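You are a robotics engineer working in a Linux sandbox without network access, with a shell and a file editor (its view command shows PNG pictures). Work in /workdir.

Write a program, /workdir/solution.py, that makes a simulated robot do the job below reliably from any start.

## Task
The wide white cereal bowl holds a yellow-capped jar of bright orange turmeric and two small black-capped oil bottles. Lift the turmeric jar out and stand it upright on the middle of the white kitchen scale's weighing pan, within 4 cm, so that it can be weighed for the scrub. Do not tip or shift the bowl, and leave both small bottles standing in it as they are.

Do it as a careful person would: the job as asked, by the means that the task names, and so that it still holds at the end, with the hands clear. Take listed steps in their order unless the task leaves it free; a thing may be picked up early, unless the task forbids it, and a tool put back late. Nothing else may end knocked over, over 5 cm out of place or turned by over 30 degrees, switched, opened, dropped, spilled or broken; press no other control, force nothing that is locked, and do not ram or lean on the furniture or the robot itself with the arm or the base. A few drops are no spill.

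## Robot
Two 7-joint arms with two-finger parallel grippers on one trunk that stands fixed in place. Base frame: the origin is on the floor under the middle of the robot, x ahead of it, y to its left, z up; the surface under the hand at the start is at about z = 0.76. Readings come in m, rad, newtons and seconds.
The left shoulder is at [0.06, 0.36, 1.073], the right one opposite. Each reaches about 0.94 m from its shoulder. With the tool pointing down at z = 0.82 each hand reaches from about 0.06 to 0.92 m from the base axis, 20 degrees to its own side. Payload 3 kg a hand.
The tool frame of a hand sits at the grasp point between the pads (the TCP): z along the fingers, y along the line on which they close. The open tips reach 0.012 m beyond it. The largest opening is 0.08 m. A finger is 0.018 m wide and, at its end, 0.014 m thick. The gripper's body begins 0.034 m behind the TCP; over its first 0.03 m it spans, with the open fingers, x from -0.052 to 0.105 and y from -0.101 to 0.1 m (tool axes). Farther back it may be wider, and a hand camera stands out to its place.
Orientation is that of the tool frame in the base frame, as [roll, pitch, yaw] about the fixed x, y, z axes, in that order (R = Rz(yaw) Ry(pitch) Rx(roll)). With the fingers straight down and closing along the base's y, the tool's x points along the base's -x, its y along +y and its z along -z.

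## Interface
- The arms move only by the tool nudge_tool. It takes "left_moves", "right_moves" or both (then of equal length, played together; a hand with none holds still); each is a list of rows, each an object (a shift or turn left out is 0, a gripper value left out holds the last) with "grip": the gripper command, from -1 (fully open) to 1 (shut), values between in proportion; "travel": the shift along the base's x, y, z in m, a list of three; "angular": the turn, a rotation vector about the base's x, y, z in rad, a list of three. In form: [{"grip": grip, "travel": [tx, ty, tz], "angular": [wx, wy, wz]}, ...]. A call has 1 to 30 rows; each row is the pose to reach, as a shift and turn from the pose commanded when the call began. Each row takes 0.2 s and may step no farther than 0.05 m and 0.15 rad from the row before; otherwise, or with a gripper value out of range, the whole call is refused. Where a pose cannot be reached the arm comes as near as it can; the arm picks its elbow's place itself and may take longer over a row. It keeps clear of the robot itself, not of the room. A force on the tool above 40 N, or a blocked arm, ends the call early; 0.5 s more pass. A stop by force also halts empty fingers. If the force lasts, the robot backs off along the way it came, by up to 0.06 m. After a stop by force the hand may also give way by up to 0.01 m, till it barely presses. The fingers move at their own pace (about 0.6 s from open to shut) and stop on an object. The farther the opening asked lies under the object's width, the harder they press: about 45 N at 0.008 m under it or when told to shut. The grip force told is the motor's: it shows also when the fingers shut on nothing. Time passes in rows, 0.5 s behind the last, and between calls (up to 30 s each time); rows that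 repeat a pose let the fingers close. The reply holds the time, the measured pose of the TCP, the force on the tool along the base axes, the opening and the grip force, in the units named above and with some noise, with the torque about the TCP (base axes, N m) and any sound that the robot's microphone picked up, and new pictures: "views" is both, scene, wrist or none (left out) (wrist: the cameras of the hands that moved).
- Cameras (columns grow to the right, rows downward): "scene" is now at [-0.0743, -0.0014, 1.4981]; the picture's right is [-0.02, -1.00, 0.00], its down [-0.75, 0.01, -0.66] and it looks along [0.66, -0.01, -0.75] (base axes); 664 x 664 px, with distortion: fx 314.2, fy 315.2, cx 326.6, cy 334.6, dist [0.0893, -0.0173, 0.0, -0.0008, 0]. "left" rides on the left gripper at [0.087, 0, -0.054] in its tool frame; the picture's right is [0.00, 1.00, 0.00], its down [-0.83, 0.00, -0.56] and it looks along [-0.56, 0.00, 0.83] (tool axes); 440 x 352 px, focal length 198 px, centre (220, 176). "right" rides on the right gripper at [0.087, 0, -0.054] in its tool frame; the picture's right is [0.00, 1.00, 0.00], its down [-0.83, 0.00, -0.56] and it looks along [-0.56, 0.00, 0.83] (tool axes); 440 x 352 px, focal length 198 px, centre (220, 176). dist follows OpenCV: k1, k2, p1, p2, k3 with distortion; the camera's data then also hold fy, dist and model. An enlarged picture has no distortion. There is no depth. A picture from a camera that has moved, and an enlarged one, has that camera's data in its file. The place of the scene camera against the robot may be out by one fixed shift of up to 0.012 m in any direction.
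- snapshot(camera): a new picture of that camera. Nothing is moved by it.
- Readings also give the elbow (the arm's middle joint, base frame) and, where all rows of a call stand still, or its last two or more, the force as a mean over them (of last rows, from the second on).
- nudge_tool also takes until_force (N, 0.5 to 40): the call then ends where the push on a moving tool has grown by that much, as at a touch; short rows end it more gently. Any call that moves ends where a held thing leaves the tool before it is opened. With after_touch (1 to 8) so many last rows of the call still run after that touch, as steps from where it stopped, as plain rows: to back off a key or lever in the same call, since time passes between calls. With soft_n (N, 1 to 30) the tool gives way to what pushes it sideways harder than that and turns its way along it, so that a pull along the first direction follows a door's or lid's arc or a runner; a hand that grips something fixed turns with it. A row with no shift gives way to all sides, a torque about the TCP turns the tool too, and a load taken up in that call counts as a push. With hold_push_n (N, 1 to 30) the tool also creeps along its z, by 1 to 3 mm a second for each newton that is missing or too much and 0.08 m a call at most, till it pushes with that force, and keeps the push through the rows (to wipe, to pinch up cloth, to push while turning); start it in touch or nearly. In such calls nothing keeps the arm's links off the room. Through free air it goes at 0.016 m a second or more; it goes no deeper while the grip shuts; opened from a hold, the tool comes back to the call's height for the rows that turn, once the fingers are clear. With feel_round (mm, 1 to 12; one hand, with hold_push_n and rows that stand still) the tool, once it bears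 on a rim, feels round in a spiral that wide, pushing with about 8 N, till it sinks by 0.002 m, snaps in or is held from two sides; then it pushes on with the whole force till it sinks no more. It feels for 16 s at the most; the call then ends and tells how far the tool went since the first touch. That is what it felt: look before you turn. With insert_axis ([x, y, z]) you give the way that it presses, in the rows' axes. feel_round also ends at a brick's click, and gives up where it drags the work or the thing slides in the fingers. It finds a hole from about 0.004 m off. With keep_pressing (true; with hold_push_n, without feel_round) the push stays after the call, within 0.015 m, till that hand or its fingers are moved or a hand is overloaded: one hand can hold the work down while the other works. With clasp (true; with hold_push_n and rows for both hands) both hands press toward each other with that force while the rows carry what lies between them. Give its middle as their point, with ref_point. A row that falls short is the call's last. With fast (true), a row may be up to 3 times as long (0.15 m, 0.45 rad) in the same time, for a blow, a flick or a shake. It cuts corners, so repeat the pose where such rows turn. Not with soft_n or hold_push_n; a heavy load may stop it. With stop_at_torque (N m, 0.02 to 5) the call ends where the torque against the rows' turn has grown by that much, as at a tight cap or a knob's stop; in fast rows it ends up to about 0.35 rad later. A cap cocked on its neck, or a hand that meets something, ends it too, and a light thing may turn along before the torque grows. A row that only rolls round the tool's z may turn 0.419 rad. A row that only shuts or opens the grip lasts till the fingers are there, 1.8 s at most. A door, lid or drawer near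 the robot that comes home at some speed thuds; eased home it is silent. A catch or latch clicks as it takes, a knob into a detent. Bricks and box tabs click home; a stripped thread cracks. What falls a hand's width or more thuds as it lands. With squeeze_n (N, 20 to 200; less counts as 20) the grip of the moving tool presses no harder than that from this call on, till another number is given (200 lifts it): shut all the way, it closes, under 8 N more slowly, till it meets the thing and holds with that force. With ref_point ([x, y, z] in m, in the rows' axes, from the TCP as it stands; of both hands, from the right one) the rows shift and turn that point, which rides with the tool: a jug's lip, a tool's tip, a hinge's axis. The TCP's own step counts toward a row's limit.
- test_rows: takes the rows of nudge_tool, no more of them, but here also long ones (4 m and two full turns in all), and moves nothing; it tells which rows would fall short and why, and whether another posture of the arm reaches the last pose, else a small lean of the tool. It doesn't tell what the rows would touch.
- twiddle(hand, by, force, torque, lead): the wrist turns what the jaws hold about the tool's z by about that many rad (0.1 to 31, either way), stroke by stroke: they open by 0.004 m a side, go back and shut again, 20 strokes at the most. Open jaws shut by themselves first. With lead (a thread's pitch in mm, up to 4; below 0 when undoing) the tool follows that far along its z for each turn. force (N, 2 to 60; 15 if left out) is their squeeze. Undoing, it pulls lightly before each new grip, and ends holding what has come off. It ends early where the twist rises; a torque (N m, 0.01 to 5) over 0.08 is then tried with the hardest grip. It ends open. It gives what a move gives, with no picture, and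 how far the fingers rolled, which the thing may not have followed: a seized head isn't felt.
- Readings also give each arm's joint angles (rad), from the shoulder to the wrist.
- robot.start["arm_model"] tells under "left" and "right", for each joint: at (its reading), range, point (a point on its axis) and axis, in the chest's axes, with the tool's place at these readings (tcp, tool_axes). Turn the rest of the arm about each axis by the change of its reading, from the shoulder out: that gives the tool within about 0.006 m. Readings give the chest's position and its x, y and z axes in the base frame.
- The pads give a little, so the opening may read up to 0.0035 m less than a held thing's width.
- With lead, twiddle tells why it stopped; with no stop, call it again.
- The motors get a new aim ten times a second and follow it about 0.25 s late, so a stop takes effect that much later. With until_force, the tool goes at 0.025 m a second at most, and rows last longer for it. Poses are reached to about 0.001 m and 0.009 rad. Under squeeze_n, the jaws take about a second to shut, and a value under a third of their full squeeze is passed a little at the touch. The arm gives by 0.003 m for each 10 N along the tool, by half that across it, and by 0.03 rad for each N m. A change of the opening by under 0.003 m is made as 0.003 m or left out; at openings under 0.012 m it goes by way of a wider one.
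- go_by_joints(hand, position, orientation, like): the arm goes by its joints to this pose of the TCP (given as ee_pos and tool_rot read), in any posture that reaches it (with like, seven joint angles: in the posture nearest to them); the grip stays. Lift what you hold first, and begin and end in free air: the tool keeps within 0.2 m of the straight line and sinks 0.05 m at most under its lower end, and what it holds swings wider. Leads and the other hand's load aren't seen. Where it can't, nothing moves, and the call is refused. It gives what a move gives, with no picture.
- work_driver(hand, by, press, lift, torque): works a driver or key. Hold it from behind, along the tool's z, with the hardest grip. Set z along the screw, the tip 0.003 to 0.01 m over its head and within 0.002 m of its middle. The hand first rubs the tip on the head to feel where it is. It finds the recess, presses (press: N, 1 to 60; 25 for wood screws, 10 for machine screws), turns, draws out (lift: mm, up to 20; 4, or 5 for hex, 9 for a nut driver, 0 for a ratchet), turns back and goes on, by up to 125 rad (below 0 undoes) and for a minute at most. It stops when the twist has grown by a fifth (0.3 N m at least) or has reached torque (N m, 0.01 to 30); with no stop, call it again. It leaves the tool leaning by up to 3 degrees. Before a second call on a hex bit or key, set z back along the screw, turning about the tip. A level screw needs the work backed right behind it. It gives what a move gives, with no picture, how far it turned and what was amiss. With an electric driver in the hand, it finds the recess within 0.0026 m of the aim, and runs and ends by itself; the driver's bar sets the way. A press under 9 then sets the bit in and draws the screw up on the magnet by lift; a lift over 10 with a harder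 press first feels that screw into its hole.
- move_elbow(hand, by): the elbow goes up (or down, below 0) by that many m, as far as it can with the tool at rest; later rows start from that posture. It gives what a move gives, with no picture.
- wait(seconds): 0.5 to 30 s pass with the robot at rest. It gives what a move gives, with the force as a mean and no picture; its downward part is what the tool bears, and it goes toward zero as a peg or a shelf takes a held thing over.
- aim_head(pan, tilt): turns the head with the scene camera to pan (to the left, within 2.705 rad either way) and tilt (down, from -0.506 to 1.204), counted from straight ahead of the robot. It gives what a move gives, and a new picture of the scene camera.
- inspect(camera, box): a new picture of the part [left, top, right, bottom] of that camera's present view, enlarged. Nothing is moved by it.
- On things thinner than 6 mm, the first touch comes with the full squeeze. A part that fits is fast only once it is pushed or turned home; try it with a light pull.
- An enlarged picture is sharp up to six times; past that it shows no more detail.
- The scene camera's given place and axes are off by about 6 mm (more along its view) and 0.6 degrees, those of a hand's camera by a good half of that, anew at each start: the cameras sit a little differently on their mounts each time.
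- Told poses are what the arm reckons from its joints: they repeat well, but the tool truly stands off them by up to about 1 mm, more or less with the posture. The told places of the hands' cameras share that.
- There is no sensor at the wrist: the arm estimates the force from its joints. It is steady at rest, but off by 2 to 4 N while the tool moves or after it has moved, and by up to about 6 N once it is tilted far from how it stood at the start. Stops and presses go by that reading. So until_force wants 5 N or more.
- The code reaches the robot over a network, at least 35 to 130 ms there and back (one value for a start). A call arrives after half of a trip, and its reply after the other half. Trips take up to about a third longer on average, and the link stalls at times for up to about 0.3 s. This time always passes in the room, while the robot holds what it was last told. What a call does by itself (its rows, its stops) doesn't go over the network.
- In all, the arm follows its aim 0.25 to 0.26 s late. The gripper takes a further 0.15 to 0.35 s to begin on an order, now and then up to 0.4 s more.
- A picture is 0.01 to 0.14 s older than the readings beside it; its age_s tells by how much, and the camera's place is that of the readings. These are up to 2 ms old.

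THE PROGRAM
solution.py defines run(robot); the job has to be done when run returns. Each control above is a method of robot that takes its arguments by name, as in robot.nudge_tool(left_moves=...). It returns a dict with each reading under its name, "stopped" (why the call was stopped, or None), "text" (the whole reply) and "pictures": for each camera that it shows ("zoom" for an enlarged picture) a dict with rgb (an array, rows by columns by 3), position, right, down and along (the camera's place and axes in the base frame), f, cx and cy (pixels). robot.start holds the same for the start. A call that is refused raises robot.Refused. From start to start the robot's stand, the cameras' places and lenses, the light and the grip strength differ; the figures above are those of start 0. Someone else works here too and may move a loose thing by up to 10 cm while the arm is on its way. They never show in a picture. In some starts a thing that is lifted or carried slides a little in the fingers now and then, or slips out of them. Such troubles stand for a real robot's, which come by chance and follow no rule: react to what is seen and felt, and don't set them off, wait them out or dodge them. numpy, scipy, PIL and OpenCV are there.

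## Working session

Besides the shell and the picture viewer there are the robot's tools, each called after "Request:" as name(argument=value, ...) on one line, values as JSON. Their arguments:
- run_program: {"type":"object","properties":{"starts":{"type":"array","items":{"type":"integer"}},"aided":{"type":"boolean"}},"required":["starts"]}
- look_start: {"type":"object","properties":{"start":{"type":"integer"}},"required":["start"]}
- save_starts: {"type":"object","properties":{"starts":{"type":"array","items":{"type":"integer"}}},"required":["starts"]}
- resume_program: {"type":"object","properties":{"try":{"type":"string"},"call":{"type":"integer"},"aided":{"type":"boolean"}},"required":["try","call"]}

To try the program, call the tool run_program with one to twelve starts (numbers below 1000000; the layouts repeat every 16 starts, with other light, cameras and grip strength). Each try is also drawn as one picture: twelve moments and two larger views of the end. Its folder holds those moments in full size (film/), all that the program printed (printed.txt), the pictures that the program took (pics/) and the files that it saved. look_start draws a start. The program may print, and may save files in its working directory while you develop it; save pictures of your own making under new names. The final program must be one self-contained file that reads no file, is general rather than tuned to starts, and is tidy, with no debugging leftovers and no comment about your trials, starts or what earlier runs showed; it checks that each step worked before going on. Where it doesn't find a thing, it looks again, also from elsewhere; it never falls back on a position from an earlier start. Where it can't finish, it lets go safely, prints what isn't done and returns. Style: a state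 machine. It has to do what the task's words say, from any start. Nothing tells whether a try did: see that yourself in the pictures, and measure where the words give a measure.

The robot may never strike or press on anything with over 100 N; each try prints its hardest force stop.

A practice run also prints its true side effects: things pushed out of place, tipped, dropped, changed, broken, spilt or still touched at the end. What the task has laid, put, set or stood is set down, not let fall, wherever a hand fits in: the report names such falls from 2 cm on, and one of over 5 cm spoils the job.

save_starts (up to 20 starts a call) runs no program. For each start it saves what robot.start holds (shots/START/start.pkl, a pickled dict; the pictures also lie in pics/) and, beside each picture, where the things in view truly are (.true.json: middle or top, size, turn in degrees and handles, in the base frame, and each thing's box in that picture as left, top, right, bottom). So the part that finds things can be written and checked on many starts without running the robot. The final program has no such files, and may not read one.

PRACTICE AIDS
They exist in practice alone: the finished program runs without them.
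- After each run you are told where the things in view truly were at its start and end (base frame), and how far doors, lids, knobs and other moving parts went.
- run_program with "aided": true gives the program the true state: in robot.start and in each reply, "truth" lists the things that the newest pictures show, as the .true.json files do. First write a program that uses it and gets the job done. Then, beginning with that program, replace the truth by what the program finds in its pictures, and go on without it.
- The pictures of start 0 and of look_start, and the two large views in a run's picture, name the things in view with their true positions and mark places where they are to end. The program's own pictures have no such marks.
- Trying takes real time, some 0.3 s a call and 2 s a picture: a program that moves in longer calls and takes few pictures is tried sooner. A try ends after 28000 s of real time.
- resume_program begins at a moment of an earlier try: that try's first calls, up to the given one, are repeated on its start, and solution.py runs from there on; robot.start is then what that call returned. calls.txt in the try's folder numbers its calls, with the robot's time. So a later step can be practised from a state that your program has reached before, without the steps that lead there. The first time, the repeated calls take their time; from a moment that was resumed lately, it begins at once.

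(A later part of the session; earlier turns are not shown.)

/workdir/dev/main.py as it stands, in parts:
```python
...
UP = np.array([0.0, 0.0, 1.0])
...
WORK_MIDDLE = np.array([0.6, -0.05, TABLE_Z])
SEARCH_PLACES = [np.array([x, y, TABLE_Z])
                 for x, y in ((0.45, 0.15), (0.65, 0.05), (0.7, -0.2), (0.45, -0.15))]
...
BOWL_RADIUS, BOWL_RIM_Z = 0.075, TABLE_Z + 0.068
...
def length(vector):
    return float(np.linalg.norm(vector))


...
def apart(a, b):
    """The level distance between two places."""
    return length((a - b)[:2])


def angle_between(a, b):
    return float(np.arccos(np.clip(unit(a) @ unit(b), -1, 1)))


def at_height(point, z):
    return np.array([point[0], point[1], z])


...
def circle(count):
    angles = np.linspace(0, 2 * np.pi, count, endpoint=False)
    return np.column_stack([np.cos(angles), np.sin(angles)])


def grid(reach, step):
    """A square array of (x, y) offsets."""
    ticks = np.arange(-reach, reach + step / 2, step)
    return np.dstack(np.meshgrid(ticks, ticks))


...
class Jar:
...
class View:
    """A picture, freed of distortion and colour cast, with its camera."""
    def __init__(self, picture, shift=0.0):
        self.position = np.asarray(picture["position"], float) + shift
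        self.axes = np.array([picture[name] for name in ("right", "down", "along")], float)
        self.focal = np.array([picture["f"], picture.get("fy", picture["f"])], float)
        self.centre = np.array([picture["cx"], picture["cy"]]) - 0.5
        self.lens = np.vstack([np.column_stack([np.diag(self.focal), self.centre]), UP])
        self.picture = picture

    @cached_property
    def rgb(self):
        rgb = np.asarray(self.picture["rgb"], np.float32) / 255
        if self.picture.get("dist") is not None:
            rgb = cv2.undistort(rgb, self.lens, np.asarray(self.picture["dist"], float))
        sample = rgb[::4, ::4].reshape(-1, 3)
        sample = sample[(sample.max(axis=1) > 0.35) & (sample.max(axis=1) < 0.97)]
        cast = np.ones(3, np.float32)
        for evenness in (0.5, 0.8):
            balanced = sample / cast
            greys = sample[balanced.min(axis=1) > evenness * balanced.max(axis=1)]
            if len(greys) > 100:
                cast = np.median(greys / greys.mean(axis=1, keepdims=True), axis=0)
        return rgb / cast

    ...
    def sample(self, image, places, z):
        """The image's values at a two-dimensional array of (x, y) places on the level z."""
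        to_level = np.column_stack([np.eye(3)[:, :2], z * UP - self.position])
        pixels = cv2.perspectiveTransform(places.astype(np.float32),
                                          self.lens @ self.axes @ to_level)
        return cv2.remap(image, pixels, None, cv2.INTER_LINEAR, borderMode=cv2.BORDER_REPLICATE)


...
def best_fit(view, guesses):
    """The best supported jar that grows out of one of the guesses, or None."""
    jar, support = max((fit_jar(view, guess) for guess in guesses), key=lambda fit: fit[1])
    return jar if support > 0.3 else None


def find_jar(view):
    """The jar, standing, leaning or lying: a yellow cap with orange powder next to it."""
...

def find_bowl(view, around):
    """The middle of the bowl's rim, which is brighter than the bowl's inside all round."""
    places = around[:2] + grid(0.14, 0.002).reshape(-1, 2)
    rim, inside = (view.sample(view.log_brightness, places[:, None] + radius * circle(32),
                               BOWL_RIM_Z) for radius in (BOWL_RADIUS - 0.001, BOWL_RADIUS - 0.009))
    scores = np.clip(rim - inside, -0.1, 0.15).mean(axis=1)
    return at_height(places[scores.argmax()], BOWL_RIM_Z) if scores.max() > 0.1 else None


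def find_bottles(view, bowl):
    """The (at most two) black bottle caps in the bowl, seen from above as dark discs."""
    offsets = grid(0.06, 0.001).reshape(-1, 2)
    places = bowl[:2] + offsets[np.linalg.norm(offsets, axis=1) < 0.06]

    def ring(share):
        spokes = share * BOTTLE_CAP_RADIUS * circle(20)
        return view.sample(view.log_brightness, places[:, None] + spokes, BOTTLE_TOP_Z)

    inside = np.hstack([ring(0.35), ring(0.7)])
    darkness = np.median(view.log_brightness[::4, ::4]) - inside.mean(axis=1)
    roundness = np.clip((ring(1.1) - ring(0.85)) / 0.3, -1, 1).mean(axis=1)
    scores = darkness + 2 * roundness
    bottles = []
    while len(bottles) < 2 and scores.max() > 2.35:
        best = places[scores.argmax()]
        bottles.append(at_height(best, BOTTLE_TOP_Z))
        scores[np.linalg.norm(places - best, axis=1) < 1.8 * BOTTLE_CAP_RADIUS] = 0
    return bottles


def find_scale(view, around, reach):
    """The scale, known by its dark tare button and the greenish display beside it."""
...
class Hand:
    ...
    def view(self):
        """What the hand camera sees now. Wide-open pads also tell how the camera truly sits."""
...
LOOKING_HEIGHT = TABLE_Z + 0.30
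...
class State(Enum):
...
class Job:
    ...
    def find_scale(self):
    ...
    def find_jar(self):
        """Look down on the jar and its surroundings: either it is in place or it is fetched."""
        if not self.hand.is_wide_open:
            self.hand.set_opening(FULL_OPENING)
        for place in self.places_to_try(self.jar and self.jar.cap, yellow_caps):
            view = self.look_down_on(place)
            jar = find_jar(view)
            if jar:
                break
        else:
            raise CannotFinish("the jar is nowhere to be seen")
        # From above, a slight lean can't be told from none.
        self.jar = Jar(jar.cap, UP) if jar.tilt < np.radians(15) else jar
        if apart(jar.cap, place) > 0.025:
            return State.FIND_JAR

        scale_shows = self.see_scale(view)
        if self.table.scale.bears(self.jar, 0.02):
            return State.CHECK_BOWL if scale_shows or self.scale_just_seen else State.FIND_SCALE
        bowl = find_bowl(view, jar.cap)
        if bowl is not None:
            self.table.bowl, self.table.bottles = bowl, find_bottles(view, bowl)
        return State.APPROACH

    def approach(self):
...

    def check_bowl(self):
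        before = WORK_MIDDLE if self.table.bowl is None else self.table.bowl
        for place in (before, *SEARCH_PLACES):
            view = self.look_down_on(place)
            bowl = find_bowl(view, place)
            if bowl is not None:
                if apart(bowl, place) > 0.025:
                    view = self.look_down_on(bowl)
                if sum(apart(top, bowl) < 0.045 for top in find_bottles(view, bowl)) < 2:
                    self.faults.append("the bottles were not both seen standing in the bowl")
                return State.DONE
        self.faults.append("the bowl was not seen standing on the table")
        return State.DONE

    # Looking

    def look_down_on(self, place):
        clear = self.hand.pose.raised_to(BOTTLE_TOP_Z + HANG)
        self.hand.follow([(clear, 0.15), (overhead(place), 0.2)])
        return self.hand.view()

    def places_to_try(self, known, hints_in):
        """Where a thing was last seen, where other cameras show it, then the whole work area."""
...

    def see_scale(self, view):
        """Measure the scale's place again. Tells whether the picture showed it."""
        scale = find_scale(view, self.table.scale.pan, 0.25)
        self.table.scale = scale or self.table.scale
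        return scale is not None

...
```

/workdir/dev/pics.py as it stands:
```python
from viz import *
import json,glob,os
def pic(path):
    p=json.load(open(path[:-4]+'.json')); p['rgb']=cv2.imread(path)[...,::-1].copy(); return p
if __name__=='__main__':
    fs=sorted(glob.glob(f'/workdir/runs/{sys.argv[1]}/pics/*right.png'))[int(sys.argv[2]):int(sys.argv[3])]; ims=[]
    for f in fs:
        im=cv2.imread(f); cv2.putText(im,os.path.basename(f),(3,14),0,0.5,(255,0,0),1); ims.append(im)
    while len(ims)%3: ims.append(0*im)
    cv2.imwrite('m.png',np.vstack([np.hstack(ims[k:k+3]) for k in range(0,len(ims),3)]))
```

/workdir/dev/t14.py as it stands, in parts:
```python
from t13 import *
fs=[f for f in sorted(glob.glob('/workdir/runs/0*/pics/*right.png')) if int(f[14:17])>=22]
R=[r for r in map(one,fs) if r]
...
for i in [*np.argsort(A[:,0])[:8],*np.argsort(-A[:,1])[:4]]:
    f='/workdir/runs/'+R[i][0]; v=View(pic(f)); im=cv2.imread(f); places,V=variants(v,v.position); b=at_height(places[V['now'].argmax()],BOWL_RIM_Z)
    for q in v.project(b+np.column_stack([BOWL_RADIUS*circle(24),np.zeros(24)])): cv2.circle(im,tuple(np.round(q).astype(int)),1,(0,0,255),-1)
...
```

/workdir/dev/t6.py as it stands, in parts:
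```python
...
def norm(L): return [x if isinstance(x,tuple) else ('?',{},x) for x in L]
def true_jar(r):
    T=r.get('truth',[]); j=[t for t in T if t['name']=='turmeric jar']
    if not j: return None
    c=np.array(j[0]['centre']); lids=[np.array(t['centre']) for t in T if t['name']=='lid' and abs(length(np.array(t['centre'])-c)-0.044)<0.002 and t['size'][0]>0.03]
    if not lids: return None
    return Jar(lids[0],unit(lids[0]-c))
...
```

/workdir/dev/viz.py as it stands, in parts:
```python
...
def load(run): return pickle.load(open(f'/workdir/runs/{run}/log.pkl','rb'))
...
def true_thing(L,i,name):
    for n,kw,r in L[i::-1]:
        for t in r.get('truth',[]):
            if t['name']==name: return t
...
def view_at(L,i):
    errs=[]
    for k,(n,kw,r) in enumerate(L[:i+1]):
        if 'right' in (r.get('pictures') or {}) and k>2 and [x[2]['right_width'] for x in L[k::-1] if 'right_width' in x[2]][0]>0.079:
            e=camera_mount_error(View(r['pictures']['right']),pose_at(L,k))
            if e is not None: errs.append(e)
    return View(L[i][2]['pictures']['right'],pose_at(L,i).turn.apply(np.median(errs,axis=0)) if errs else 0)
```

View /workdir/dev/m.png

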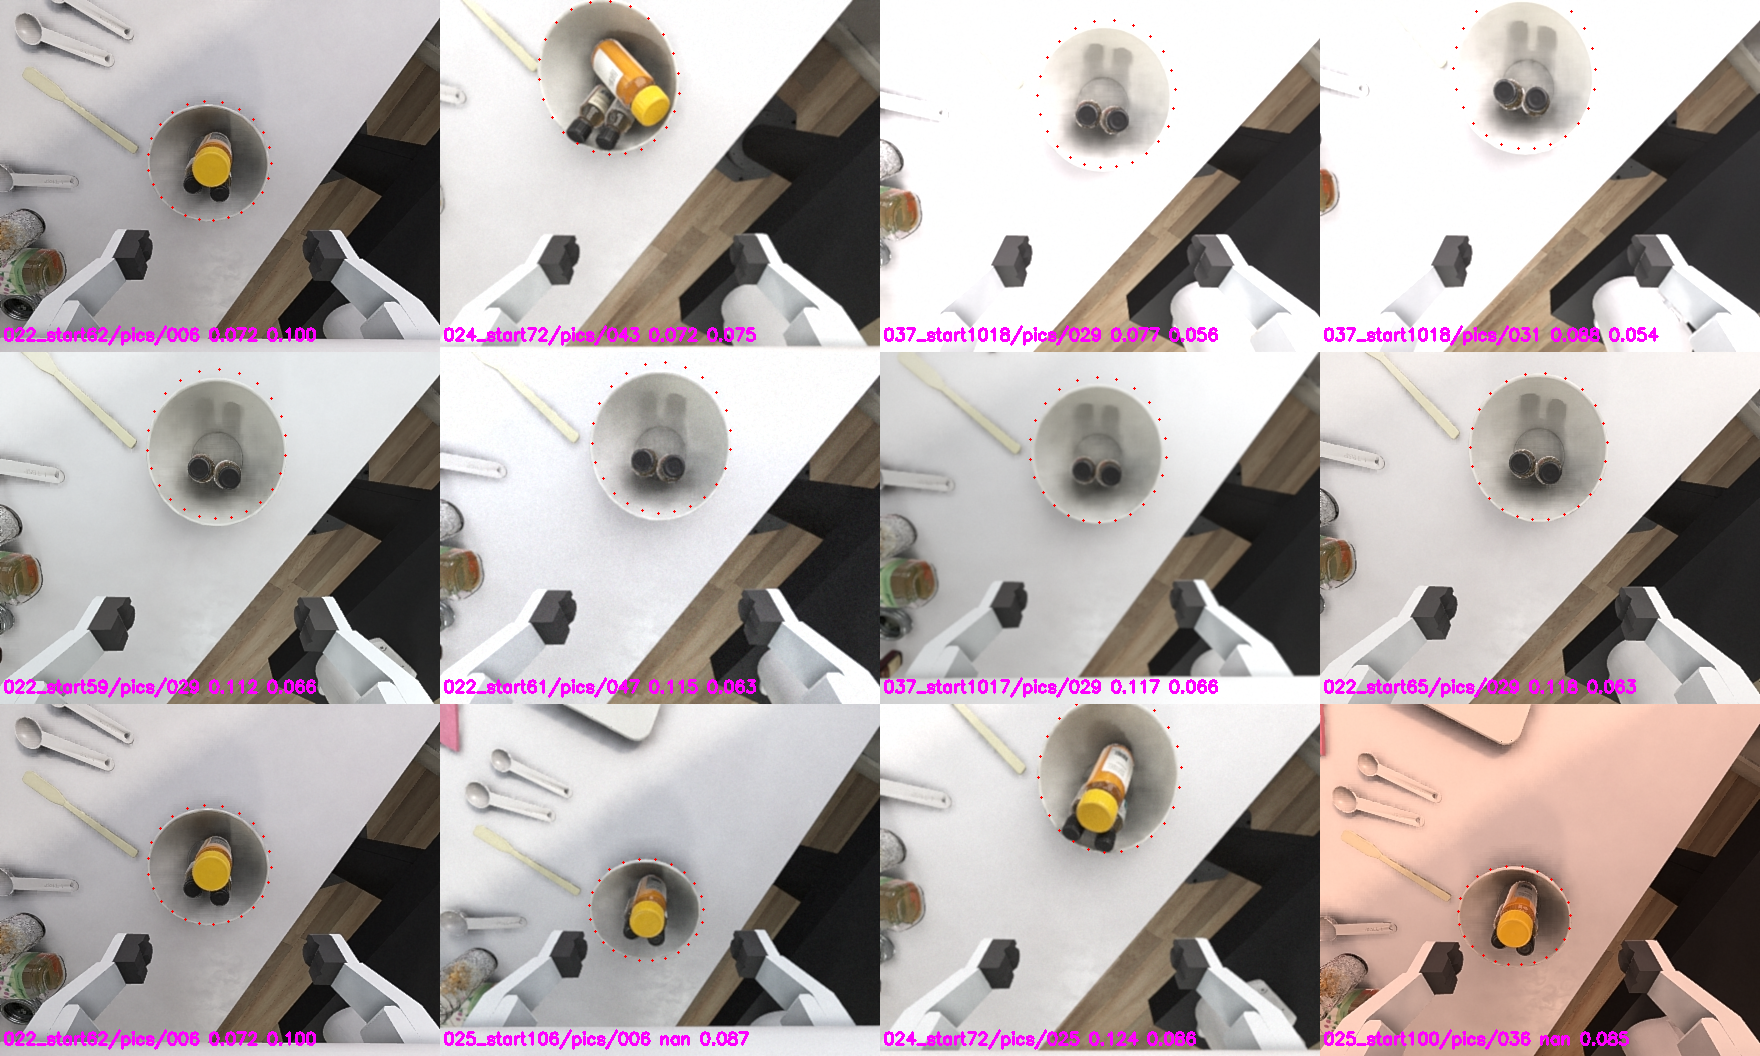

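```bash
cd /workdir/dev && cat > t13.py <<'E'
# bowl rim scores on all top views
from pics import *
from multiprocessing import Pool
cv2.setNumThreads(1)
B=np.array([(0.53,0.10),(0.48,0.15),(0.53,0.15)])
def variants(view,around):
    places=around[:2]+grid(0.14,0.002).reshape(-1,2); C={}; V={}
    I={'max':view.log_brightness,'blue':np.log(view.rgb[...,2]+0.05),'min':np.log(view.rgb.min(2)+0.05)}
    def ring(k,d):
        if (k,d) not in C: C[k,d]=view.sample(I[k],places[:,None]+(BOWL_RADIUS+d/1000)*circle(32),BOWL_RIM_Z)
        return C[k,d]
    for k in('max','blue'):
        for a,b in((-1,-9),(0,-8),(1,-8)):
            for lo,hi in((0.1,0.15),(0.1,0.1),(0.12,0.08),(0.06,0.06)):
                V[k,a,b,lo,hi]=np.clip(ring(k,a)-ring(k,b),-lo,hi).mean(1)/hi
    return places,V
def top(f):
    p=json.load(open(f[:-4]+'.json')); return abs(p['position'][2]-LOOKING_HEIGHT)<0.01 and p['along'][2]<-0.93
def bowl_of(d):
    c=[json.load(open(f[:-4]+'.json'))['position'][:2] for f in sorted(glob.glob(d+'/pics/*right.png')) if top(f)]
    D=np.linalg.norm(np.array(c)[:,None]-B,axis=2); return B[D.min(0).argmin()] if D.min()<0.02 else None
def one(d):
    b=bowl_of(d); res=[]
    if b is None: return res
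    for f in sorted(glob.glob(d+'/pics/*right.png')):
        if not top(f): continue
        v=View(pic(f)); places,V=variants(v,v.position); D=np.linalg.norm(places-b,axis=1)
        near=length(b-v.position[:2])<0.1
        res.append((f[18:-10].replace('/pics',''),{k:(s[D<0.025].max() if near else np.nan,s[D>0.04].max(),1000*D[s.argmax()] if near else np.nan) for k,s in V.items()}))
    return res
if __name__=='__main__':
    ds=[d for d in sorted(glob.glob('/workdir/runs/0*')) if int(d[14:17])>=22]
    R=sum(Pool(2).map(one,ds),[]); print(len(R))
    for k in R[0][1]:
        A=np.array([r[1][k] for r in R]); o=np.argsort(A[:,0])[:1]
        print(k,'true',np.nanpercentile(A[:,0],[0,2,10,50]).round(2),'false',np.percentile(A[:,1],[50,95,100]).round(2),'mm',np.nanpercentile(A[:,2],[50,95,100]).round(1),[R[i][0] for i in o])
E
time python t13.py 2>&1
```

```text
166
('max', -1, -9, 0.1, 0.15) true [0.38 0.44 0.78 0.9 ] false [0.43 0.54 0.96] mm [ 4.1 46.  55.4] ['start72/041']
('max', -1, -9, 0.1, 0.1) true [0.38 0.51 0.86 0.97] false [0.49 0.64 1.  ] mm [ 4.4 46.1 57.5] ['start72/041']
('max', -1, -9, 0.12, 0.08) true [0.37 0.55 0.91 0.99] false [0.5 0.7 1. ] mm [ 4.6 45.2 57.5] ['start72/041']
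('max', -1, -9, 0.06, 0.06) true [0.42 0.61 0.95 1.  ] false [0.55 0.8  1.  ] mm [ 5.2 46.  58.6] ['start72/041']
('max', 0, -8, 0.1, 0.15) true [0.39 0.44 0.67 0.89] false [0.43 0.56 0.96] mm [ 4.4 45.3 55.6] ['start72/005']
('max', 0, -8, 0.1, 0.1) true [0.41 0.53 0.73 0.96] false [0.49 0.61 1.  ] mm [ 4.5 47.5 55.6] ['start72/041']
('max', 0, -8, 0.12, 0.08) true [0.4  0.59 0.77 0.99] false [0.51 0.68 1.  ] mm [ 4.5 47.5 55.6] ['start72/041']
('max', 0, -8, 0.06, 0.06) true [0.45 0.63 0.81 1.  ] false [0.55 0.75 1.  ] mm [ 5.2 47.5 54.2] ['start72/041']
('max', 1, -8, 0.1, 0.15) true [0.4  0.44 0.59 0.89] false [0.45 0.56 0.97] mm [ 4.7 45.1 55.6] ['start72/041']
('max', 1, -8, 0.1, 0.1) true [0.42 0.53 0.68 0.96] false [0.49 0.64 1.  ] mm [ 5.1 47.2 55.6] ['start72/041']
('max', 1, -8, 0.12, 0.08) true [0.41 0.58 0.73 0.98] false [0.51 0.7  1.  ] mm [ 5.4 47.2 55.6] ['start72/041']
('max', 1, -8, 0.06, 0.06) true [0.46 0.64 0.79 0.99] false [0.56 0.77 1.  ] mm [ 6.2 46.4 55. ] ['start72/041']
('blue', -1, -9, 0.1, 0.15) true [0.42 0.48 0.79 0.91] false [0.44 0.57 0.98] mm [ 4.  46.2 55.4] ['start72/005']
('blue', -1, -9, 0.1, 0.1) true [0.49 0.54 0.9  0.98] false [0.5  0.66 1.  ] mm [ 4.2 46.1 55.4] ['start72/005']
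('blue', -1, -9, 0.12, 0.08) true [0.51 0.57 0.93 1.  ] false [0.53 0.72 1.  ] mm [ 4.6 45.  57.5] ['start72/041']
('blue', -1, -9, 0.06, 0.06) true [0.54 0.61 0.97 1.  ] false [0.58 0.82 1.  ] mm [ 5.5 46.  58.6] ['start72/041']
('blue', 0, -8, 0.1, 0.15) true [0.39 0.48 0.72 0.91] false [0.45 0.57 0.99] mm [ 4.3 45.3 55.6] ['start72/005']
('blue', 0, -8, 0.1, 0.1) true [0.46 0.55 0.78 0.98] false [0.5  0.64 1.  ] mm [ 4.4 47.2 57.5] ['start72/005']
('blue', 0, -8, 0.12, 0.08) true [0.5  0.61 0.82 0.99] false [0.53 0.7  1.  ] mm [ 4.6 47.4 53.9] ['start72/041']
('blue', 0, -8, 0.06, 0.06) true [0.54 0.65 0.87 1.  ] false [0.58 0.77 1.  ] mm [ 5.6 47.1 53.9] ['start72/041']
('blue', 1, -8, 0.1, 0.15) true [0.42 0.51 0.63 0.9 ] false [0.46 0.57 0.99] mm [ 5.  48.5 55.6] ['start72/005']
('blue', 1, -8, 0.1, 0.1) true [0.48 0.55 0.72 0.97] false [0.51 0.65 1.  ] mm [ 5.3 46.9 55.6] ['start72/005']
('blue', 1, -8, 0.12, 0.08) true [0.51 0.61 0.76 0.99] false [0.55 0.71 1.  ] mm [ 5.6 47.7 55.7] ['start72/005']
('blue', 1, -8, 0.06, 0.06) true [0.58 0.64 0.82 1.  ] false [0.6  0.79 1.  ] mm [ 6.4 47.2 55. ] ['start72/005']
real	0m15.855s
user	0m27.325s
sys	0m1.517s
```

```bash
cd /workdir/dev && python - <<'E'
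s=open('t13.py').read()
a=s.index('def bowl_of'); b=s.index('def one')
s=s[:a]+'''def bowl_of(d):
    best=(0,None)
    for f in sorted(glob.glob(d+'/pics/*right.png')):
        if top(f):
            v=View(pic(f)); places,V=variants(v,v.position); sc=V['max',-1,-9,0.1,0.15]
            if sc.max()>best[0]: best=(sc.max(),places[sc.argmax()])
    D=np.linalg.norm(B-best[1],axis=1)
    if D.min()>0.02: print('moved?',d,best)
    return B[D.argmin()] if D.min()<0.02 else None
'''+s[b:]
s=s.replace("for a,b in((-1,-9),(0,-8),(1,-8))","for a,b in((-1,-9),(-2,-9),(-1,-11))")
open('t13.py','w').write(s)
E
python t13.py 2>&1
```

```text
173
('max', -1, -9, 0.1, 0.15) true [0.51 0.71 0.79 0.9 ] false [0.43 0.5  0.58] mm [ 4.  10.9 13.1] ['start1018/029']
('max', -1, -9, 0.1, 0.1) true [0.67 0.77 0.87 0.97] false [0.48 0.58 0.69] mm [ 4.2  8.9 11.7] ['start1018/029']
('max', -1, -9, 0.12, 0.08) true [0.72 0.81 0.9  0.99] false [0.5  0.61 0.75] mm [ 4.5  9.5 13.1] ['start1018/029']
('max', -1, -9, 0.06, 0.06) true [0.75 0.85 0.93 1.  ] false [0.55 0.67 0.83] mm [ 5.1  9.8 15.8] ['start1018/029']
('max', -2, -9, 0.1, 0.15) true [0.5  0.68 0.73 0.86] false [0.41 0.47 0.56] mm [ 4.7 11.1 13.1] ['start1018/029']
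('max', -2, -9, 0.1, 0.1) true [0.65 0.75 0.82 0.96] false [0.47 0.56 0.67] mm [ 4.7 10.9 12.7] ['start1018/029']
('max', -2, -9, 0.12, 0.08) true [0.69 0.79 0.86 0.98] false [0.49 0.6  0.76] mm [ 4.6 10.2 13.2] ['start1018/029']
('max', -2, -9, 0.06, 0.06) true [0.72 0.84 0.9  1.  ] false [0.53 0.66 0.86] mm [ 5.  10.5 12.3] ['start1018/029']
('max', -1, -11, 0.1, 0.15) true [0.64 0.71 0.84 0.93] false [0.47 0.55 0.59] mm [ 4.3 12.  13.8] ['start1018/029']
('max', -1, -11, 0.1, 0.1) true [0.76 0.83 0.91 0.99] false [0.52 0.6  0.74] mm [ 4.6  8.8 13.8] ['start58/088']
('max', -1, -11, 0.12, 0.08) true [0.79 0.85 0.93 1.  ] false [0.53 0.65 0.8 ] mm [ 5.3 10.9 17.6] ['start58/088']
('max', -1, -11, 0.06, 0.06) true [0.81 0.87 0.95 1.  ] false [0.58 0.71 0.89] mm [ 6.7 12.1 20.4] ['start58/088']
('blue', -1, -9, 0.1, 0.15) true [0.57 0.77 0.82 0.91] false [0.44 0.52 0.59] mm [ 3.8 10.2 12.5] ['start1018/029']
('blue', -1, -9, 0.1, 0.1) true [0.69 0.87 0.91 0.98] false [0.5  0.6  0.72] mm [ 4.   9.7 11.7] ['start1018/029']
('blue', -1, -9, 0.12, 0.08) true [0.72 0.9  0.94 1.  ] false [0.53 0.64 0.77] mm [ 4.4  9.7 11.7] ['start1018/029']
('blue', -1, -9, 0.06, 0.06) true [0.75 0.93 0.97 1.  ] false [0.58 0.7  0.85] mm [ 5.2 10.7 15.8] ['start1018/029']
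('blue', -2, -9, 0.1, 0.15) true [0.56 0.71 0.75 0.87] false [0.43 0.51 0.57] mm [ 5.1 11.5 13.1] ['start1018/029']
('blue', -2, -9, 0.1, 0.1) true [0.67 0.8  0.87 0.96] false [0.48 0.59 0.68] mm [ 4.8 11.2 12.7] ['start1018/029']
('blue', -2, -9, 0.12, 0.08) true [0.7  0.85 0.9  0.98] false [0.51 0.62 0.77] mm [ 4.9 11.4 12.7] ['start1018/029']
('blue', -2, -9, 0.06, 0.06) true [0.72 0.91 0.94 1.  ] false [0.56 0.68 0.87] mm [ 5.7 11.6 15.8] ['start1018/029']
('blue', -1, -11, 0.1, 0.15) true [0.7  0.82 0.87 0.95] false [0.49 0.57 0.63] mm [ 4.6 11.1 13.8] ['start1018/029']
('blue', -1, -11, 0.1, 0.1) true [0.83 0.89 0.94 0.99] false [0.54 0.64 0.77] mm [ 4.7 10.  13.8] ['start1018/029']
('blue', -1, -11, 0.12, 0.08) true [0.84 0.91 0.97 1.  ] false [0.57 0.69 0.85] mm [ 6.  12.1 15.8] ['start1018/029']
('blue', -1, -11, 0.06, 0.06) true [0.86 0.94 0.98 1.  ] false [0.62 0.75 0.92] mm [ 6.7 13.2 17.7] ['start1018/029']
```

```bash
cd /workdir/dev && python - <<'E'
s=open('main.py').read()
def rep(a,b):
    global s
    assert s.count(a)==1,a
    s=s.replace(a,b)
a=s.index('def find_bowl(view'); b=s.index('def find_bottles')
s=s[:a]+'''def find_bowl(view, around):
    """The middle of the bowl's rim, which is whiter than the bowl's shaded inside all round."""
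    places = around[:2] + grid(0.14, 0.002).reshape(-1, 2)
    whiteness = np.log(view.rgb.min(axis=2) + 0.05)
    rim, inside = (view.sample(whiteness, places[:, None] + radius * circle(32), BOWL_RIM_Z)
                   for radius in (BOWL_RADIUS - 0.001, BOWL_RADIUS - 0.011))
    scores = np.clip((rim - inside) / 0.1, -1, 1).mean(axis=1)
    if scores.max() < 0.72:
        return None
    return at_height(np.median(places[scores > scores.max() - 0.03], axis=0), BOWL_RIM_Z)


'''+s[b:]
rep('''def find_bottles(view, bowl):
    """The (at most two) black bottle caps in the bowl, seen from above as dark discs."""
    offsets = grid(0.06, 0.001).reshape(-1, 2)
    places = bowl[:2] +''','''def find_bottles(view, around):
    """The (at most two) black bottle caps near this place, seen from above as dark discs."""
    offsets = grid(0.06, 0.001).reshape(-1, 2)
    places = around[:2] +''')
rep('''        bowl = find_bowl(view, jar.cap)
        if bowl is not None:
            self.table.bowl, self.table.bottles = bowl, find_bottles(view, bowl)
        return State.APPROACH
''','''        self.see_bowl(view, jar.cap)
        if len(self.table.bottles) < 2 and not self.search_for_bowl():
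            self.table.bottles = find_bottles(view, jar.cap)
        return State.APPROACH
''')
a=s.index('    def check_bowl'); b=s.index('    # Looking')
s=s[:a]+'''    def check_bowl(self):
        if not self.search_for_bowl():
            self.faults.append("the bowl was not seen standing on the table")
        elif sum(apart(top, self.table.bowl) < 0.045 for top in self.table.bottles) < 2:
            self.faults.append("the bottles were not both seen standing in the bowl")
        return State.DONE

'''+s[b:]
rep('''    def see_scale(self, view):''','''    def search_for_bowl(self):
        """Look down on the bowl, wherever it stands. Tells whether it was found."""
        before = WORK_MIDDLE if self.table.bowl is None else self.table.bowl
        for place in (before, *SEARCH_PLACES):
            if self.see_bowl(self.look_down_on(place), place):
                if apart(self.table.bowl, place) > 0.025:
                    self.see_bowl(self.look_down_on(self.table.bowl), self.table.bowl)
                return True
        return False

    def see_bowl(self, view, around):
        """Measure where the bowl and its bottles are. Tells whether the picture showed the bowl."""
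        bowl = find_bowl(view, around)
        if bowl is not None:
            self.table.bowl, self.table.bottles = bowl, find_bottles(view, bowl)
        return bowl is not None

    def see_scale(self, view):''')
open('main.py','w').write(s)
E
awk 'length>100' main.py
cat > t15.py <<'E'
# all finders on the top views, under added exposure, blur, cast and noise
from t13 import *
import main
def stress(p,gain=1,blur=0,cast=(1,1,1),noise=0):
    im=p['rgb'].astype(np.float32)
    if blur: im=cv2.GaussianBlur(im,(0,0),blur)
    im=im*gain*np.array(cast,np.float32)+np.random.default_rng(0).normal(0,noise,im.shape)
    return dict(p,rgb=np.clip(im,0,255).astype(np.uint8))
S={'none':{},'x1.15':dict(gain=1.15),'x0.6':dict(gain=0.6),'blur1':dict(blur=1.0),'warm':dict(cast=(1.15,0.95,0.82)),'cool':dict(cast=(0.85,1,1.12)),'green':dict(cast=(0.95,1.06,0.95)),'noise':dict(noise=5)}
def one(d):
    b=bowl_of(d); res=[]
    for f in sorted(glob.glob(d+'/pics/*right.png')):
        p=pic(f)
        if not top(f) or length(b-p['position'][:2])>0.035: continue
        j0=find_jar(View(p)); j0=j0 if j0 and apart(j0.cap,np.append(b,0))<0.05 else None
        out={}
        for k,kw in S.items():
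            v=View(stress(p,**kw)); bowl=find_bowl(v,v.position)
            bs=find_bottles(v,np.append(b,0) if bowl is None else bowl)
            T=b+np.array([(0.009,0.017),(-0.021,0.009)])
            ok=sum(any(length(x[:2]-t)<0.014 for x in bs) for t in T)
            j=find_jar(v) if j0 else None
            out[k]=(99 if bowl is None else 1000*length(bowl[:2]-b),ok,len(bs),0 if not j0 else 99 if not j else 1000*length(j.cap-j0.cap),np.degrees(j.tilt) if j else 0)
        res.append((f[18:-10].replace('/pics',''),out))
    return res
if __name__=='__main__':
    ds=[d for d in sorted(glob.glob('/workdir/runs/0*')) if int(d[14:17])>=25]
    R=sum(Pool(2).map(one,ds),[]); print(len(R))
    for k in S:
        A=np.array([r[1][k] for r in R]); N=np.array([r[0][5:] for r in R])
        print(k,'bowl mm',np.percentile(A[A[:,0]<99,0],[50,100]).round(1),'missed',N[A[:,0]==99],'| bottles',N[A[:,1]<2],'| jar mm',A[:,3].max().round(1),N[A[:,3]>8],'tilt',A[:,4].max().round())
E
time python t15.py
```

```text
57
none bowl mm [ 6.4 11.9] missed ['1018/029' '1018/031'] | bottles [] | jar mm 0.0 [] tilt 6.0
x1.15 bowl mm [ 6.4 12.6] missed ['100/029' '1018/005' '1018/029' '1018/031'] | bottles [] | jar mm 99.0 ['100/005' '100/012' '100/018' '100/025' '100/039' '100/041' '100/005'
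 '1018/005' '1040/005' '1143/006'] tilt 7.0
x0.6 bowl mm [ 6.6 12.7] missed [] | bottles [] | jar mm 8.3 ['1099/005'] tilt 5.0
blur1 bowl mm [ 6.7 12.9] missed ['1018/029' '1018/031'] | bottles [] | jar mm 4.1 [] tilt 7.0
warm bowl mm [ 6.4 11. ] missed ['100/029' '1018/005' '1018/029' '1018/031'] | bottles [] | jar mm 99.0 ['100/005' '100/012' '100/018' '100/025' '100/039' '100/041' '110/005'
 '100/005' '1018/005' '1024/005' '1040/005' '1143/006'] tilt 7.0
cool bowl mm [ 6.1 11.9] missed ['1018/029' '1018/031'] | bottles [] | jar mm 99.0 ['1018/005'] tilt 7.0
green bowl mm [ 6.4 12.9] missed ['1018/029' '1018/031'] | bottles [] | jar mm 3.8 [] tilt 6.0
noise bowl mm [ 6.  12.9] missed ['1018/029' '1018/031'] | bottles [] | jar mm 99.0 ['1018/005'] tilt 6.0
real	0m48.783s
user	1m24.761s
sys	0m3.861s
```

```bash
cd /workdir/dev && python - <<'E'
from t15 import *
for run,n in(('100','005'),('1018','005'),('1018','029'),('1040','005'),('1143','006')):
    for k in('none','x1.15'):
        p=stress(pic(f'/workdir/runs/037_start{run}/pics/{n}_right.png'),**S[k]); raw=p['rgb'].astype(np.float32)/255
        s=raw[::4,::4].reshape(-1,3); lo=s.min(1); w=np.median(s[lo>=np.median(lo)],0)
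        print(run,n,k,'two-pass',(raw.mean((0,1))/View(p).rgb.mean((0,1))).round(2),'whiter half',(w/w.mean()).round(2))
E
python - <<'E'
s=open('/workdir/dev/main.py').read()
old=s[s.index("        sample = rgb[::4, ::4]"):s.index("    @cached_property\n    def log_brightness")]
new='''        whiteness = rgb.min(axis=2)
        white = np.median(rgb[whiteness >= np.median(whiteness)], axis=0) + 1e-3
        return rgb * white.mean() / white

'''
open('/workdir/dev/main.py','w').write(s.replace(old,new))
E
python t15.py
```

```text
100 005 none two-pass [1.18 0.96 0.86] whiter half [1.16 0.97 0.88]
100 005 x1.15 two-pass [1.2  0.96 0.85] whiter half [1.06 1.02 0.92]
1018 005 none two-pass [1.03 0.99 0.97] whiter half [1. 1. 1.]
1018 005 x1.15 two-pass [1.14 1.   0.86] whiter half [1. 1. 1.]
1018 029 none two-pass [1.03 1.   0.97] whiter half [1. 1. 1.]
1018 029 x1.15 two-pass [1.16 1.   0.83] whiter half [1. 1. 1.]
1040 005 none two-pass [1.04 0.99 0.98] whiter half [1.01 0.99 0.99]
1040 005 x1.15 two-pass [1.04 0.99 0.97] whiter half [1. 1. 1.]
1143 006 none two-pass [1.06 0.99 0.95] whiter half [1.05 1.   0.96]
1143 006 x1.15 two-pass [1.08 1.   0.92] whiter half [1. 1. 1.]
57
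none bowl mm [ 6.6 13.8] missed [] | bottles [] | jar mm 0.0 [] tilt 7.0
x1.15 bowl mm [ 6.4 12.9] missed ['1018/029' '1018/031'] | bottles [] | jar mm 10.3 ['100/018' '100/025' '100/039' '1073/022'] tilt 7.0
x0.6 bowl mm [ 6.7 12.7] missed [] | bottles [] | jar mm 9.3 ['1099/005'] tilt 6.0
blur1 bowl mm [ 6.7 12.4] missed [] | bottles [] | jar mm 3.8 [] tilt 7.0
warm bowl mm [ 6.7 12.7] missed [] | bottles [] | jar mm 11.7 ['100/018' '100/025' '100/039' '110/005' '1040/005' '1073/022'] tilt 6.0
cool bowl mm [ 6.3 13.7] missed ['1018/029'] | bottles [] | jar mm 4.7 [] tilt 8.0
green bowl mm [ 6.4 12.7] missed [] | bottles [] | jar mm 6.2 [] tilt 7.0
noise bowl mm [ 5.9 13.8] missed [] | bottles [] | jar mm 5.9 [] tilt 6.0
```

```bash
cd /workdir/dev && cat > t16.py <<'E'
# close-up jar fits and scale finder, under stress, against the logged truth
from t15 import *
from t6 import true_jar
def one(d):
    run=os.path.basename(d); L=load(run); res=[]
    for i,(n,kw,r) in enumerate(L[:50]):
        if i<3 or 'right' not in (r.get('pictures') or {}): continue
        tj=true_jar(r); v0=view_at(L,i); sh=v0.position-v0.picture['position']
        pan=np.array(true_thing(L,i,'kitchen scale pan')['top']); out={}
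        for k,kw in {**S,'x1.4':dict(gain=1.4)}.items():
            v=View(stress(dict(v0.picture,rgb=np.asarray(v0.picture['rgb'])),**kw),sh); o=[np.nan]*3
            if tj is not None and length(v.position-tj.cap)<0.17:
                j=best_fit(v,[Jar(tj.cap+[0.003,-0.003,0.005],UP if tj.tilt<0.3 else tj.axis)])
                o[:2]=(1000*length(j.cap-tj.cap),np.degrees(angle_between(j.axis,tj.axis))) if j else (99,99)
            if apart(v.position,pan)<0.11:
                s=find_scale(v,pan,0.25); o[2]=1000*apart(s.pan,pan) if s else 99
            out[k]=o
        res.append((run[9:]+'/%d'%i,out))
    return res
if __name__=='__main__':
    R=sum(Pool(2).map(one,glob.glob('/workdir/runs/020*')+glob.glob('/workdir/runs/022*')),[]); N=np.array([r[0] for r in R]); print(len(R))
    for k in R[0][1]:
        A=np.array([r[1][k] for r in R]); P=lambda c:np.nanpercentile(A[A[:,c]<99,c],[50,95,100]).round(1)
        print(k,'jar mm',P(0),'deg',P(1),'missed',N[A[:,0]==99][:6],'| scale mm',P(2),'missed',(A[:,2]==99).sum(),'of',np.isfinite(A[:,2]).sum())
E
time python t16.py; timeout 300 python t12.py | grep -v '^ \[\|^\[\['
```

```text
185
none jar mm [2.3 4.6 7.9] deg [1.3 2.9 4.2] missed [] | scale mm [1.6 3.4 4.3] missed 0 of 56
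x1.15 jar mm [2.4 4.7 7.4] deg [1.3 3.  4. ] missed [] | scale mm [1.6 3.4 4.3] missed 0 of 56
x0.6 jar mm [2.6 5.5 8.3] deg [1.3 2.9 4.1] missed [] | scale mm [1.6 3.4 4.3] missed 0 of 56
blur1 jar mm [2.4 4.9 7.5] deg [1.4 3.3 4.3] missed [] | scale mm [1.6 3.4 4.3] missed 0 of 56
warm jar mm [ 2.6  9.6 17.7] deg [1.3 3.  8. ] missed [] | scale mm [1.6 2.9 4.3] missed 9 of 56
cool jar mm [2.5 5.  7.8] deg [1.3 3.  4.2] missed [] | scale mm [1.6 4.3 4.6] missed 1 of 56
green jar mm [2.3 4.6 7.4] deg [1.3 2.9 4.2] missed [] | scale mm [1.6 3.4 4.3] missed 0 of 56
noise jar mm [2.4 4.8 6.9] deg [1.2 3.  4.2] missed [] | scale mm [1.6 3.4 4.3] missed 0 of 56
x1.4 jar mm [2.5 4.9 7.7] deg [ 1.4  3.3 20.8] missed [] | scale mm [1.6 5.3 7.4] missed 11 of 56
jar 231 [ 3.637  7.781 10.457] missed [] hue [45.056 45.488 46.097 47.84  49.507 54.036 60.   ]
right true [0.76  0.792 0.803 0.822] false [0.433 0.49  0.567]
scene true [0.   0.   0.   0.79] false [0.503 0.561 0.793]
[163.  196.  222.  234.  248.5 255.  255. ]
real	2m16.680s
user	3m27.896s
sys	0m48.975s
```

```bash
cd /workdir/dev && cat mk.py && grep -n "^def \|^class \|FAULTS" faults.py && sed -n '/^def give_up/,/^def /p' faults.py
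```

```text
import sys,pickle
plan={}
for a in sys.argv[1:]:
    n,c=a.split(':',1); plan[tuple(pickle.load(open(f'/workdir/shots/{n}/start.pkl','rb'))['left_ee_pos'])]=c
r=lambda f:open('/workdir/dev/'+f).read()
open('/workdir/solution.py','w').write(r('main.py')+r('hook.py')+r('faults.py')+f'\nPLAN={plan!r}\n')
3:def once(job,name,f,nth=1):
12:def drop(job,legs,shift=None,turn=None):
22:def scale_off(job,state,d):
25:def bowl_off(job,d):
29:def give_up(job):
32:def prepare(job):
36:def cycles(job,profile,n=8):
def give_up(job):
    def f(): raise CannotFinish('test')
    once(job,'aim',f)
def prepare(job):
```

```bash
cd /workdir/dev && sed -n 1,36p faults.py; python mk.py '74:give_up(job)' '75:setattr(job,"see_bowl",lambda *a:False)'
```

```text
def once(job,name,f,nth=1):
    orig=getattr(job,name); n=[0]
    def g():
        n[0]+=1
        if n[0]==nth:
            r=f()
            if r is not None: return r
        return orig()
    setattr(job,name,g)
def drop(job,legs,shift=None,turn=None):
    def f():
        H=job.hand; L=job.way_out[:legs]; job.way_out=[]
        if L: H.follow(L)
        if shift is not None:
            H.go(Pose(at_height(job.table.bowl+shift,H.pose.place[2]),H.pose.turn))
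            H.go(Pose(at_height(H.pose.place,shift[2]),Rotation.from_rotvec(turn or [0,0,0])*H.pose.turn))
        H.set_opening(0.055); H.set_opening(0.055,0.055)
        return job.jar_lost()
    once(job,'carry',f)
def scale_off(job,state,d):
    def f(): job.table.scale=Scale(job.table.scale.pan+[*d,0],job.table.scale.yaw)
    once(job,state,f)
def bowl_off(job,d):
    def f():
        d3=np.array([*d,0]); job.jar=Jar(job.jar.cap+d3,job.jar.axis); job.table.bowl=job.table.bowl+d3; job.table.bottles=[b+d3 for b in job.table.bottles]
    once(job,'approach',f)
def give_up(job):
    def f(): raise CannotFinish('test')
    once(job,'aim',f)
def prepare(job):
    key=tuple(job.robot.start['left_ee_pos']); code=PLAN.get(key)
    print('FAULT',code)
    if code: exec(code,globals(),{'job':job})
def cycles(job,profile,n=8):
```

Request:
run_program(starts=[74,75], aided=true)

```text
start 74: the program ran to its end; ended at 42 s after 21 calls; force stops 0; side effects: none; picture: runs/038_start74/film.png
truly, at the start (base frame, m): turmeric jar middle [0.48, 0.133, 0.82], turned -90.0 degrees; kitchen scale pan top [0.693, -0.125, 0.778], turned -90.0 degrees; cereal bowl middle [0.48, 0.15, 0.794], turned -90.0 degrees; lavender oil bottle middle [0.489, 0.168, 0.809], turned -87.0 degrees; tea tree oil bottle middle [0.458, 0.162, 0.812], turned -95.0 degrees; lid middle [0.481, 0.136, 0.864], turned -90.0 degrees; lid middle [0.489, 0.168, 0.843], turned -87.0 degrees; lid middle [0.458, 0.163, 0.846], turned -95.0 degrees; kitchen scale tare button middle [0.589, -0.18, 0.779], slid to -0.0 (shut 0.0, open 0.002); kitchen scale middle [0.675, -0.125, 0.769], turned -90.0 degrees; mixing spatula middle [0.67, 0.175, 0.762], turned -12.0 degrees;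 quilted glass jar middle [0.711, 0.401, 0.811], turned -90.0 degrees; large measuring spoon middle [0.715, 0.308, 0.769], turned 20.0 degrees; medium measuring spoon middle [0.709, 0.1, 0.766], turned 7.0 degrees; honey bottle middle [0.716, 0.491, 0.788], turned -66.0 degrees; small measuring spoon middle [0.691, 0.051, 0.765], turned -2.0 degrees
truly, at the end (base frame, m): turmeric jar middle [0.576, 0.028, 0.81], turned -85.0 degrees; kitchen scale pan top [0.693, -0.125, 0.778], turned -90.0 degrees; cereal bowl middle [0.48, 0.15, 0.794], turned -90.0 degrees; lavender oil bottle middle [0.49, 0.167, 0.809], turned -86.0 degrees; tea tree oil bottle middle [0.461, 0.156, 0.809], turned -99.0 degrees; lid middle [0.576, 0.028, 0.854], turned -85.0 degrees; lid middle [0.491, 0.165, 0.843], turned -86.0 degrees; lid middle [0.462, 0.153, 0.843], turned -99.0 degrees; small measuring spoon middle [0.691, 0.051, 0.765], turned -2.0 degrees; medium measuring spoon middle [0.709, 0.1, 0.766], turned 7.0 degrees; kitchen scale middle [0.675, -0.125, 0.769], turned -90.0 degrees; mixing spatula middle [0.67, 0.175, 0.762], turned -12.0 degrees; kitchen scale tare button middle [0.589, -0.18, 0.779], slid to -0.0 (shut 0.0, open 0.002); vanilla cap middle [0.66, 0.695, 0.858], turned -78.0 degrees; vanilla extract bottle middle [0.66, 0.695, 0.811], turned -78.0 degrees; large measuring spoon middle [0.715, 0.308, 0.769], turned 20.0 degrees
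truly, parts that move: kitchen scale tare button slides from 0 (shut) to 2 (open) mm: -0 at the start, -0 to -0 on the way, -0 at the end
FAULT give_up(job)
Not done: the jar was not seen standing on the pan's middle: test

start 75: the program ran to its end; ended at 65 s after 43 calls; force stops 0; side effects: none; picture: runs/038_start75/film.png
truly, at the start (base frame, m): turmeric jar middle [0.53, 0.133, 0.82], turned -90.0 degrees; kitchen scale pan top [0.743, -0.125, 0.778], turned -90.0 degrees; cereal bowl middle [0.53, 0.15, 0.794], turned -90.0 degrees; lavender oil bottle middle [0.539, 0.168, 0.809], turned -87.0 degrees; tea tree oil bottle middle [0.508, 0.162, 0.812], turned -95.0 degrees; lid middle [0.539, 0.168, 0.843], turned -87.0 degrees; lid middle [0.531, 0.136, 0.864], turned -90.0 degrees; kitchen scale tare button middle [0.639, -0.18, 0.779], slid to -0.0 (shut 0.0, open 0.002); lid middle [0.508, 0.163, 0.846], turned -95.0 degrees; quilted glass jar middle [0.761, 0.401, 0.811], turned -90.0 degrees; large measuring spoon middle [0.765, 0.308, 0.769], turned 20.0 degrees; kitchen scale middle [0.725, -0.125, 0.769], turned -90.0 degrees; mixing spatula middle [0.72, 0.175, 0.762], turned -12.0 degrees; honey bottle middle [0.766, 0.491, 0.788], turned -66.0 degrees; medium measuring spoon middle [0.759, 0.1, 0.766], turned 7.0 degrees; small measuring spoon middle [0.741, 0.051, 0.765], turned -2.0 degrees
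truly, at the end (base frame, m): turmeric jar middle [0.744, -0.126, 0.828], turned -98.0 degrees; kitchen scale pan top [0.743, -0.125, 0.778], turned -90.0 degrees; cereal bowl middle [0.53, 0.15, 0.794], turned -90.0 degrees; lavender oil bottle middle [0.541, 0.167, 0.809], turned -86.0 degrees; tea tree oil bottle middle [0.511, 0.156, 0.809], turned -99.0 degrees; lid middle [0.512, 0.153, 0.843], turned -99.0 degrees; lid middle [0.541, 0.165, 0.843], turned -86.0 degrees; kitchen scale tare button middle [0.639, -0.18, 0.779], slid to -0.0 (shut 0.0, open 0.002); lid middle [0.744, -0.126, 0.872], turned -98.0 degrees; vanilla cap middle [0.71, 0.695, 0.858], turned -78.0 degrees; kitchen scale middle [0.725, -0.125, 0.769], turned -90.0 degrees; vanilla extract bottle middle [0.71, 0.695, 0.811], turned -78.0 degrees; small measuring spoon middle [0.741, 0.051, 0.765], turned -2.0 degrees
truly, parts that move: kitchen scale tare button slides from 0 (shut) to 2 (open) mm: -0 at the start, -0 to -0 on the way, -0 at the end
FAULT setattr(job,"see_bowl",lambda *a:False)
Not done: the bowl was not seen standing on the table
```

```bash
cd /workdir && cp dev/main.py solution.py && python -c "import solution" && python -m pyflakes solution.py 2>&1 | head; grep -nE "open\(|pickle|truth|imwrite|start [0-9]|TODO|debug" solution.py; grep -n "print(" solution.py; wc -l solution.py; sed -n 186,200p solution.py
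```

```text
python3.13: No module named pyflakes
528:    def is_wide_open(self):
752:            print("Not done:", fault)
754:            print("Done: the turmeric jar stands on the middle of the scale's pan.")
977 solution.py
        self.picture = picture

    @cached_property
    def rgb(self):
        rgb = np.asarray(self.picture["rgb"], np.float32) / 255
        if self.picture.get("dist") is not None:
            rgb = cv2.undistort(rgb, self.lens, np.asarray(self.picture["dist"], float))
        whiteness = rgb.min(axis=2)
        white = np.median(rgb[whiteness >= np.median(whiteness)], axis=0) + 1e-3
        return rgb * white.mean() / white

    @cached_property
    def log_brightness(self):
        return np.log(self.rgb.max(axis=2) + 0.05)
```

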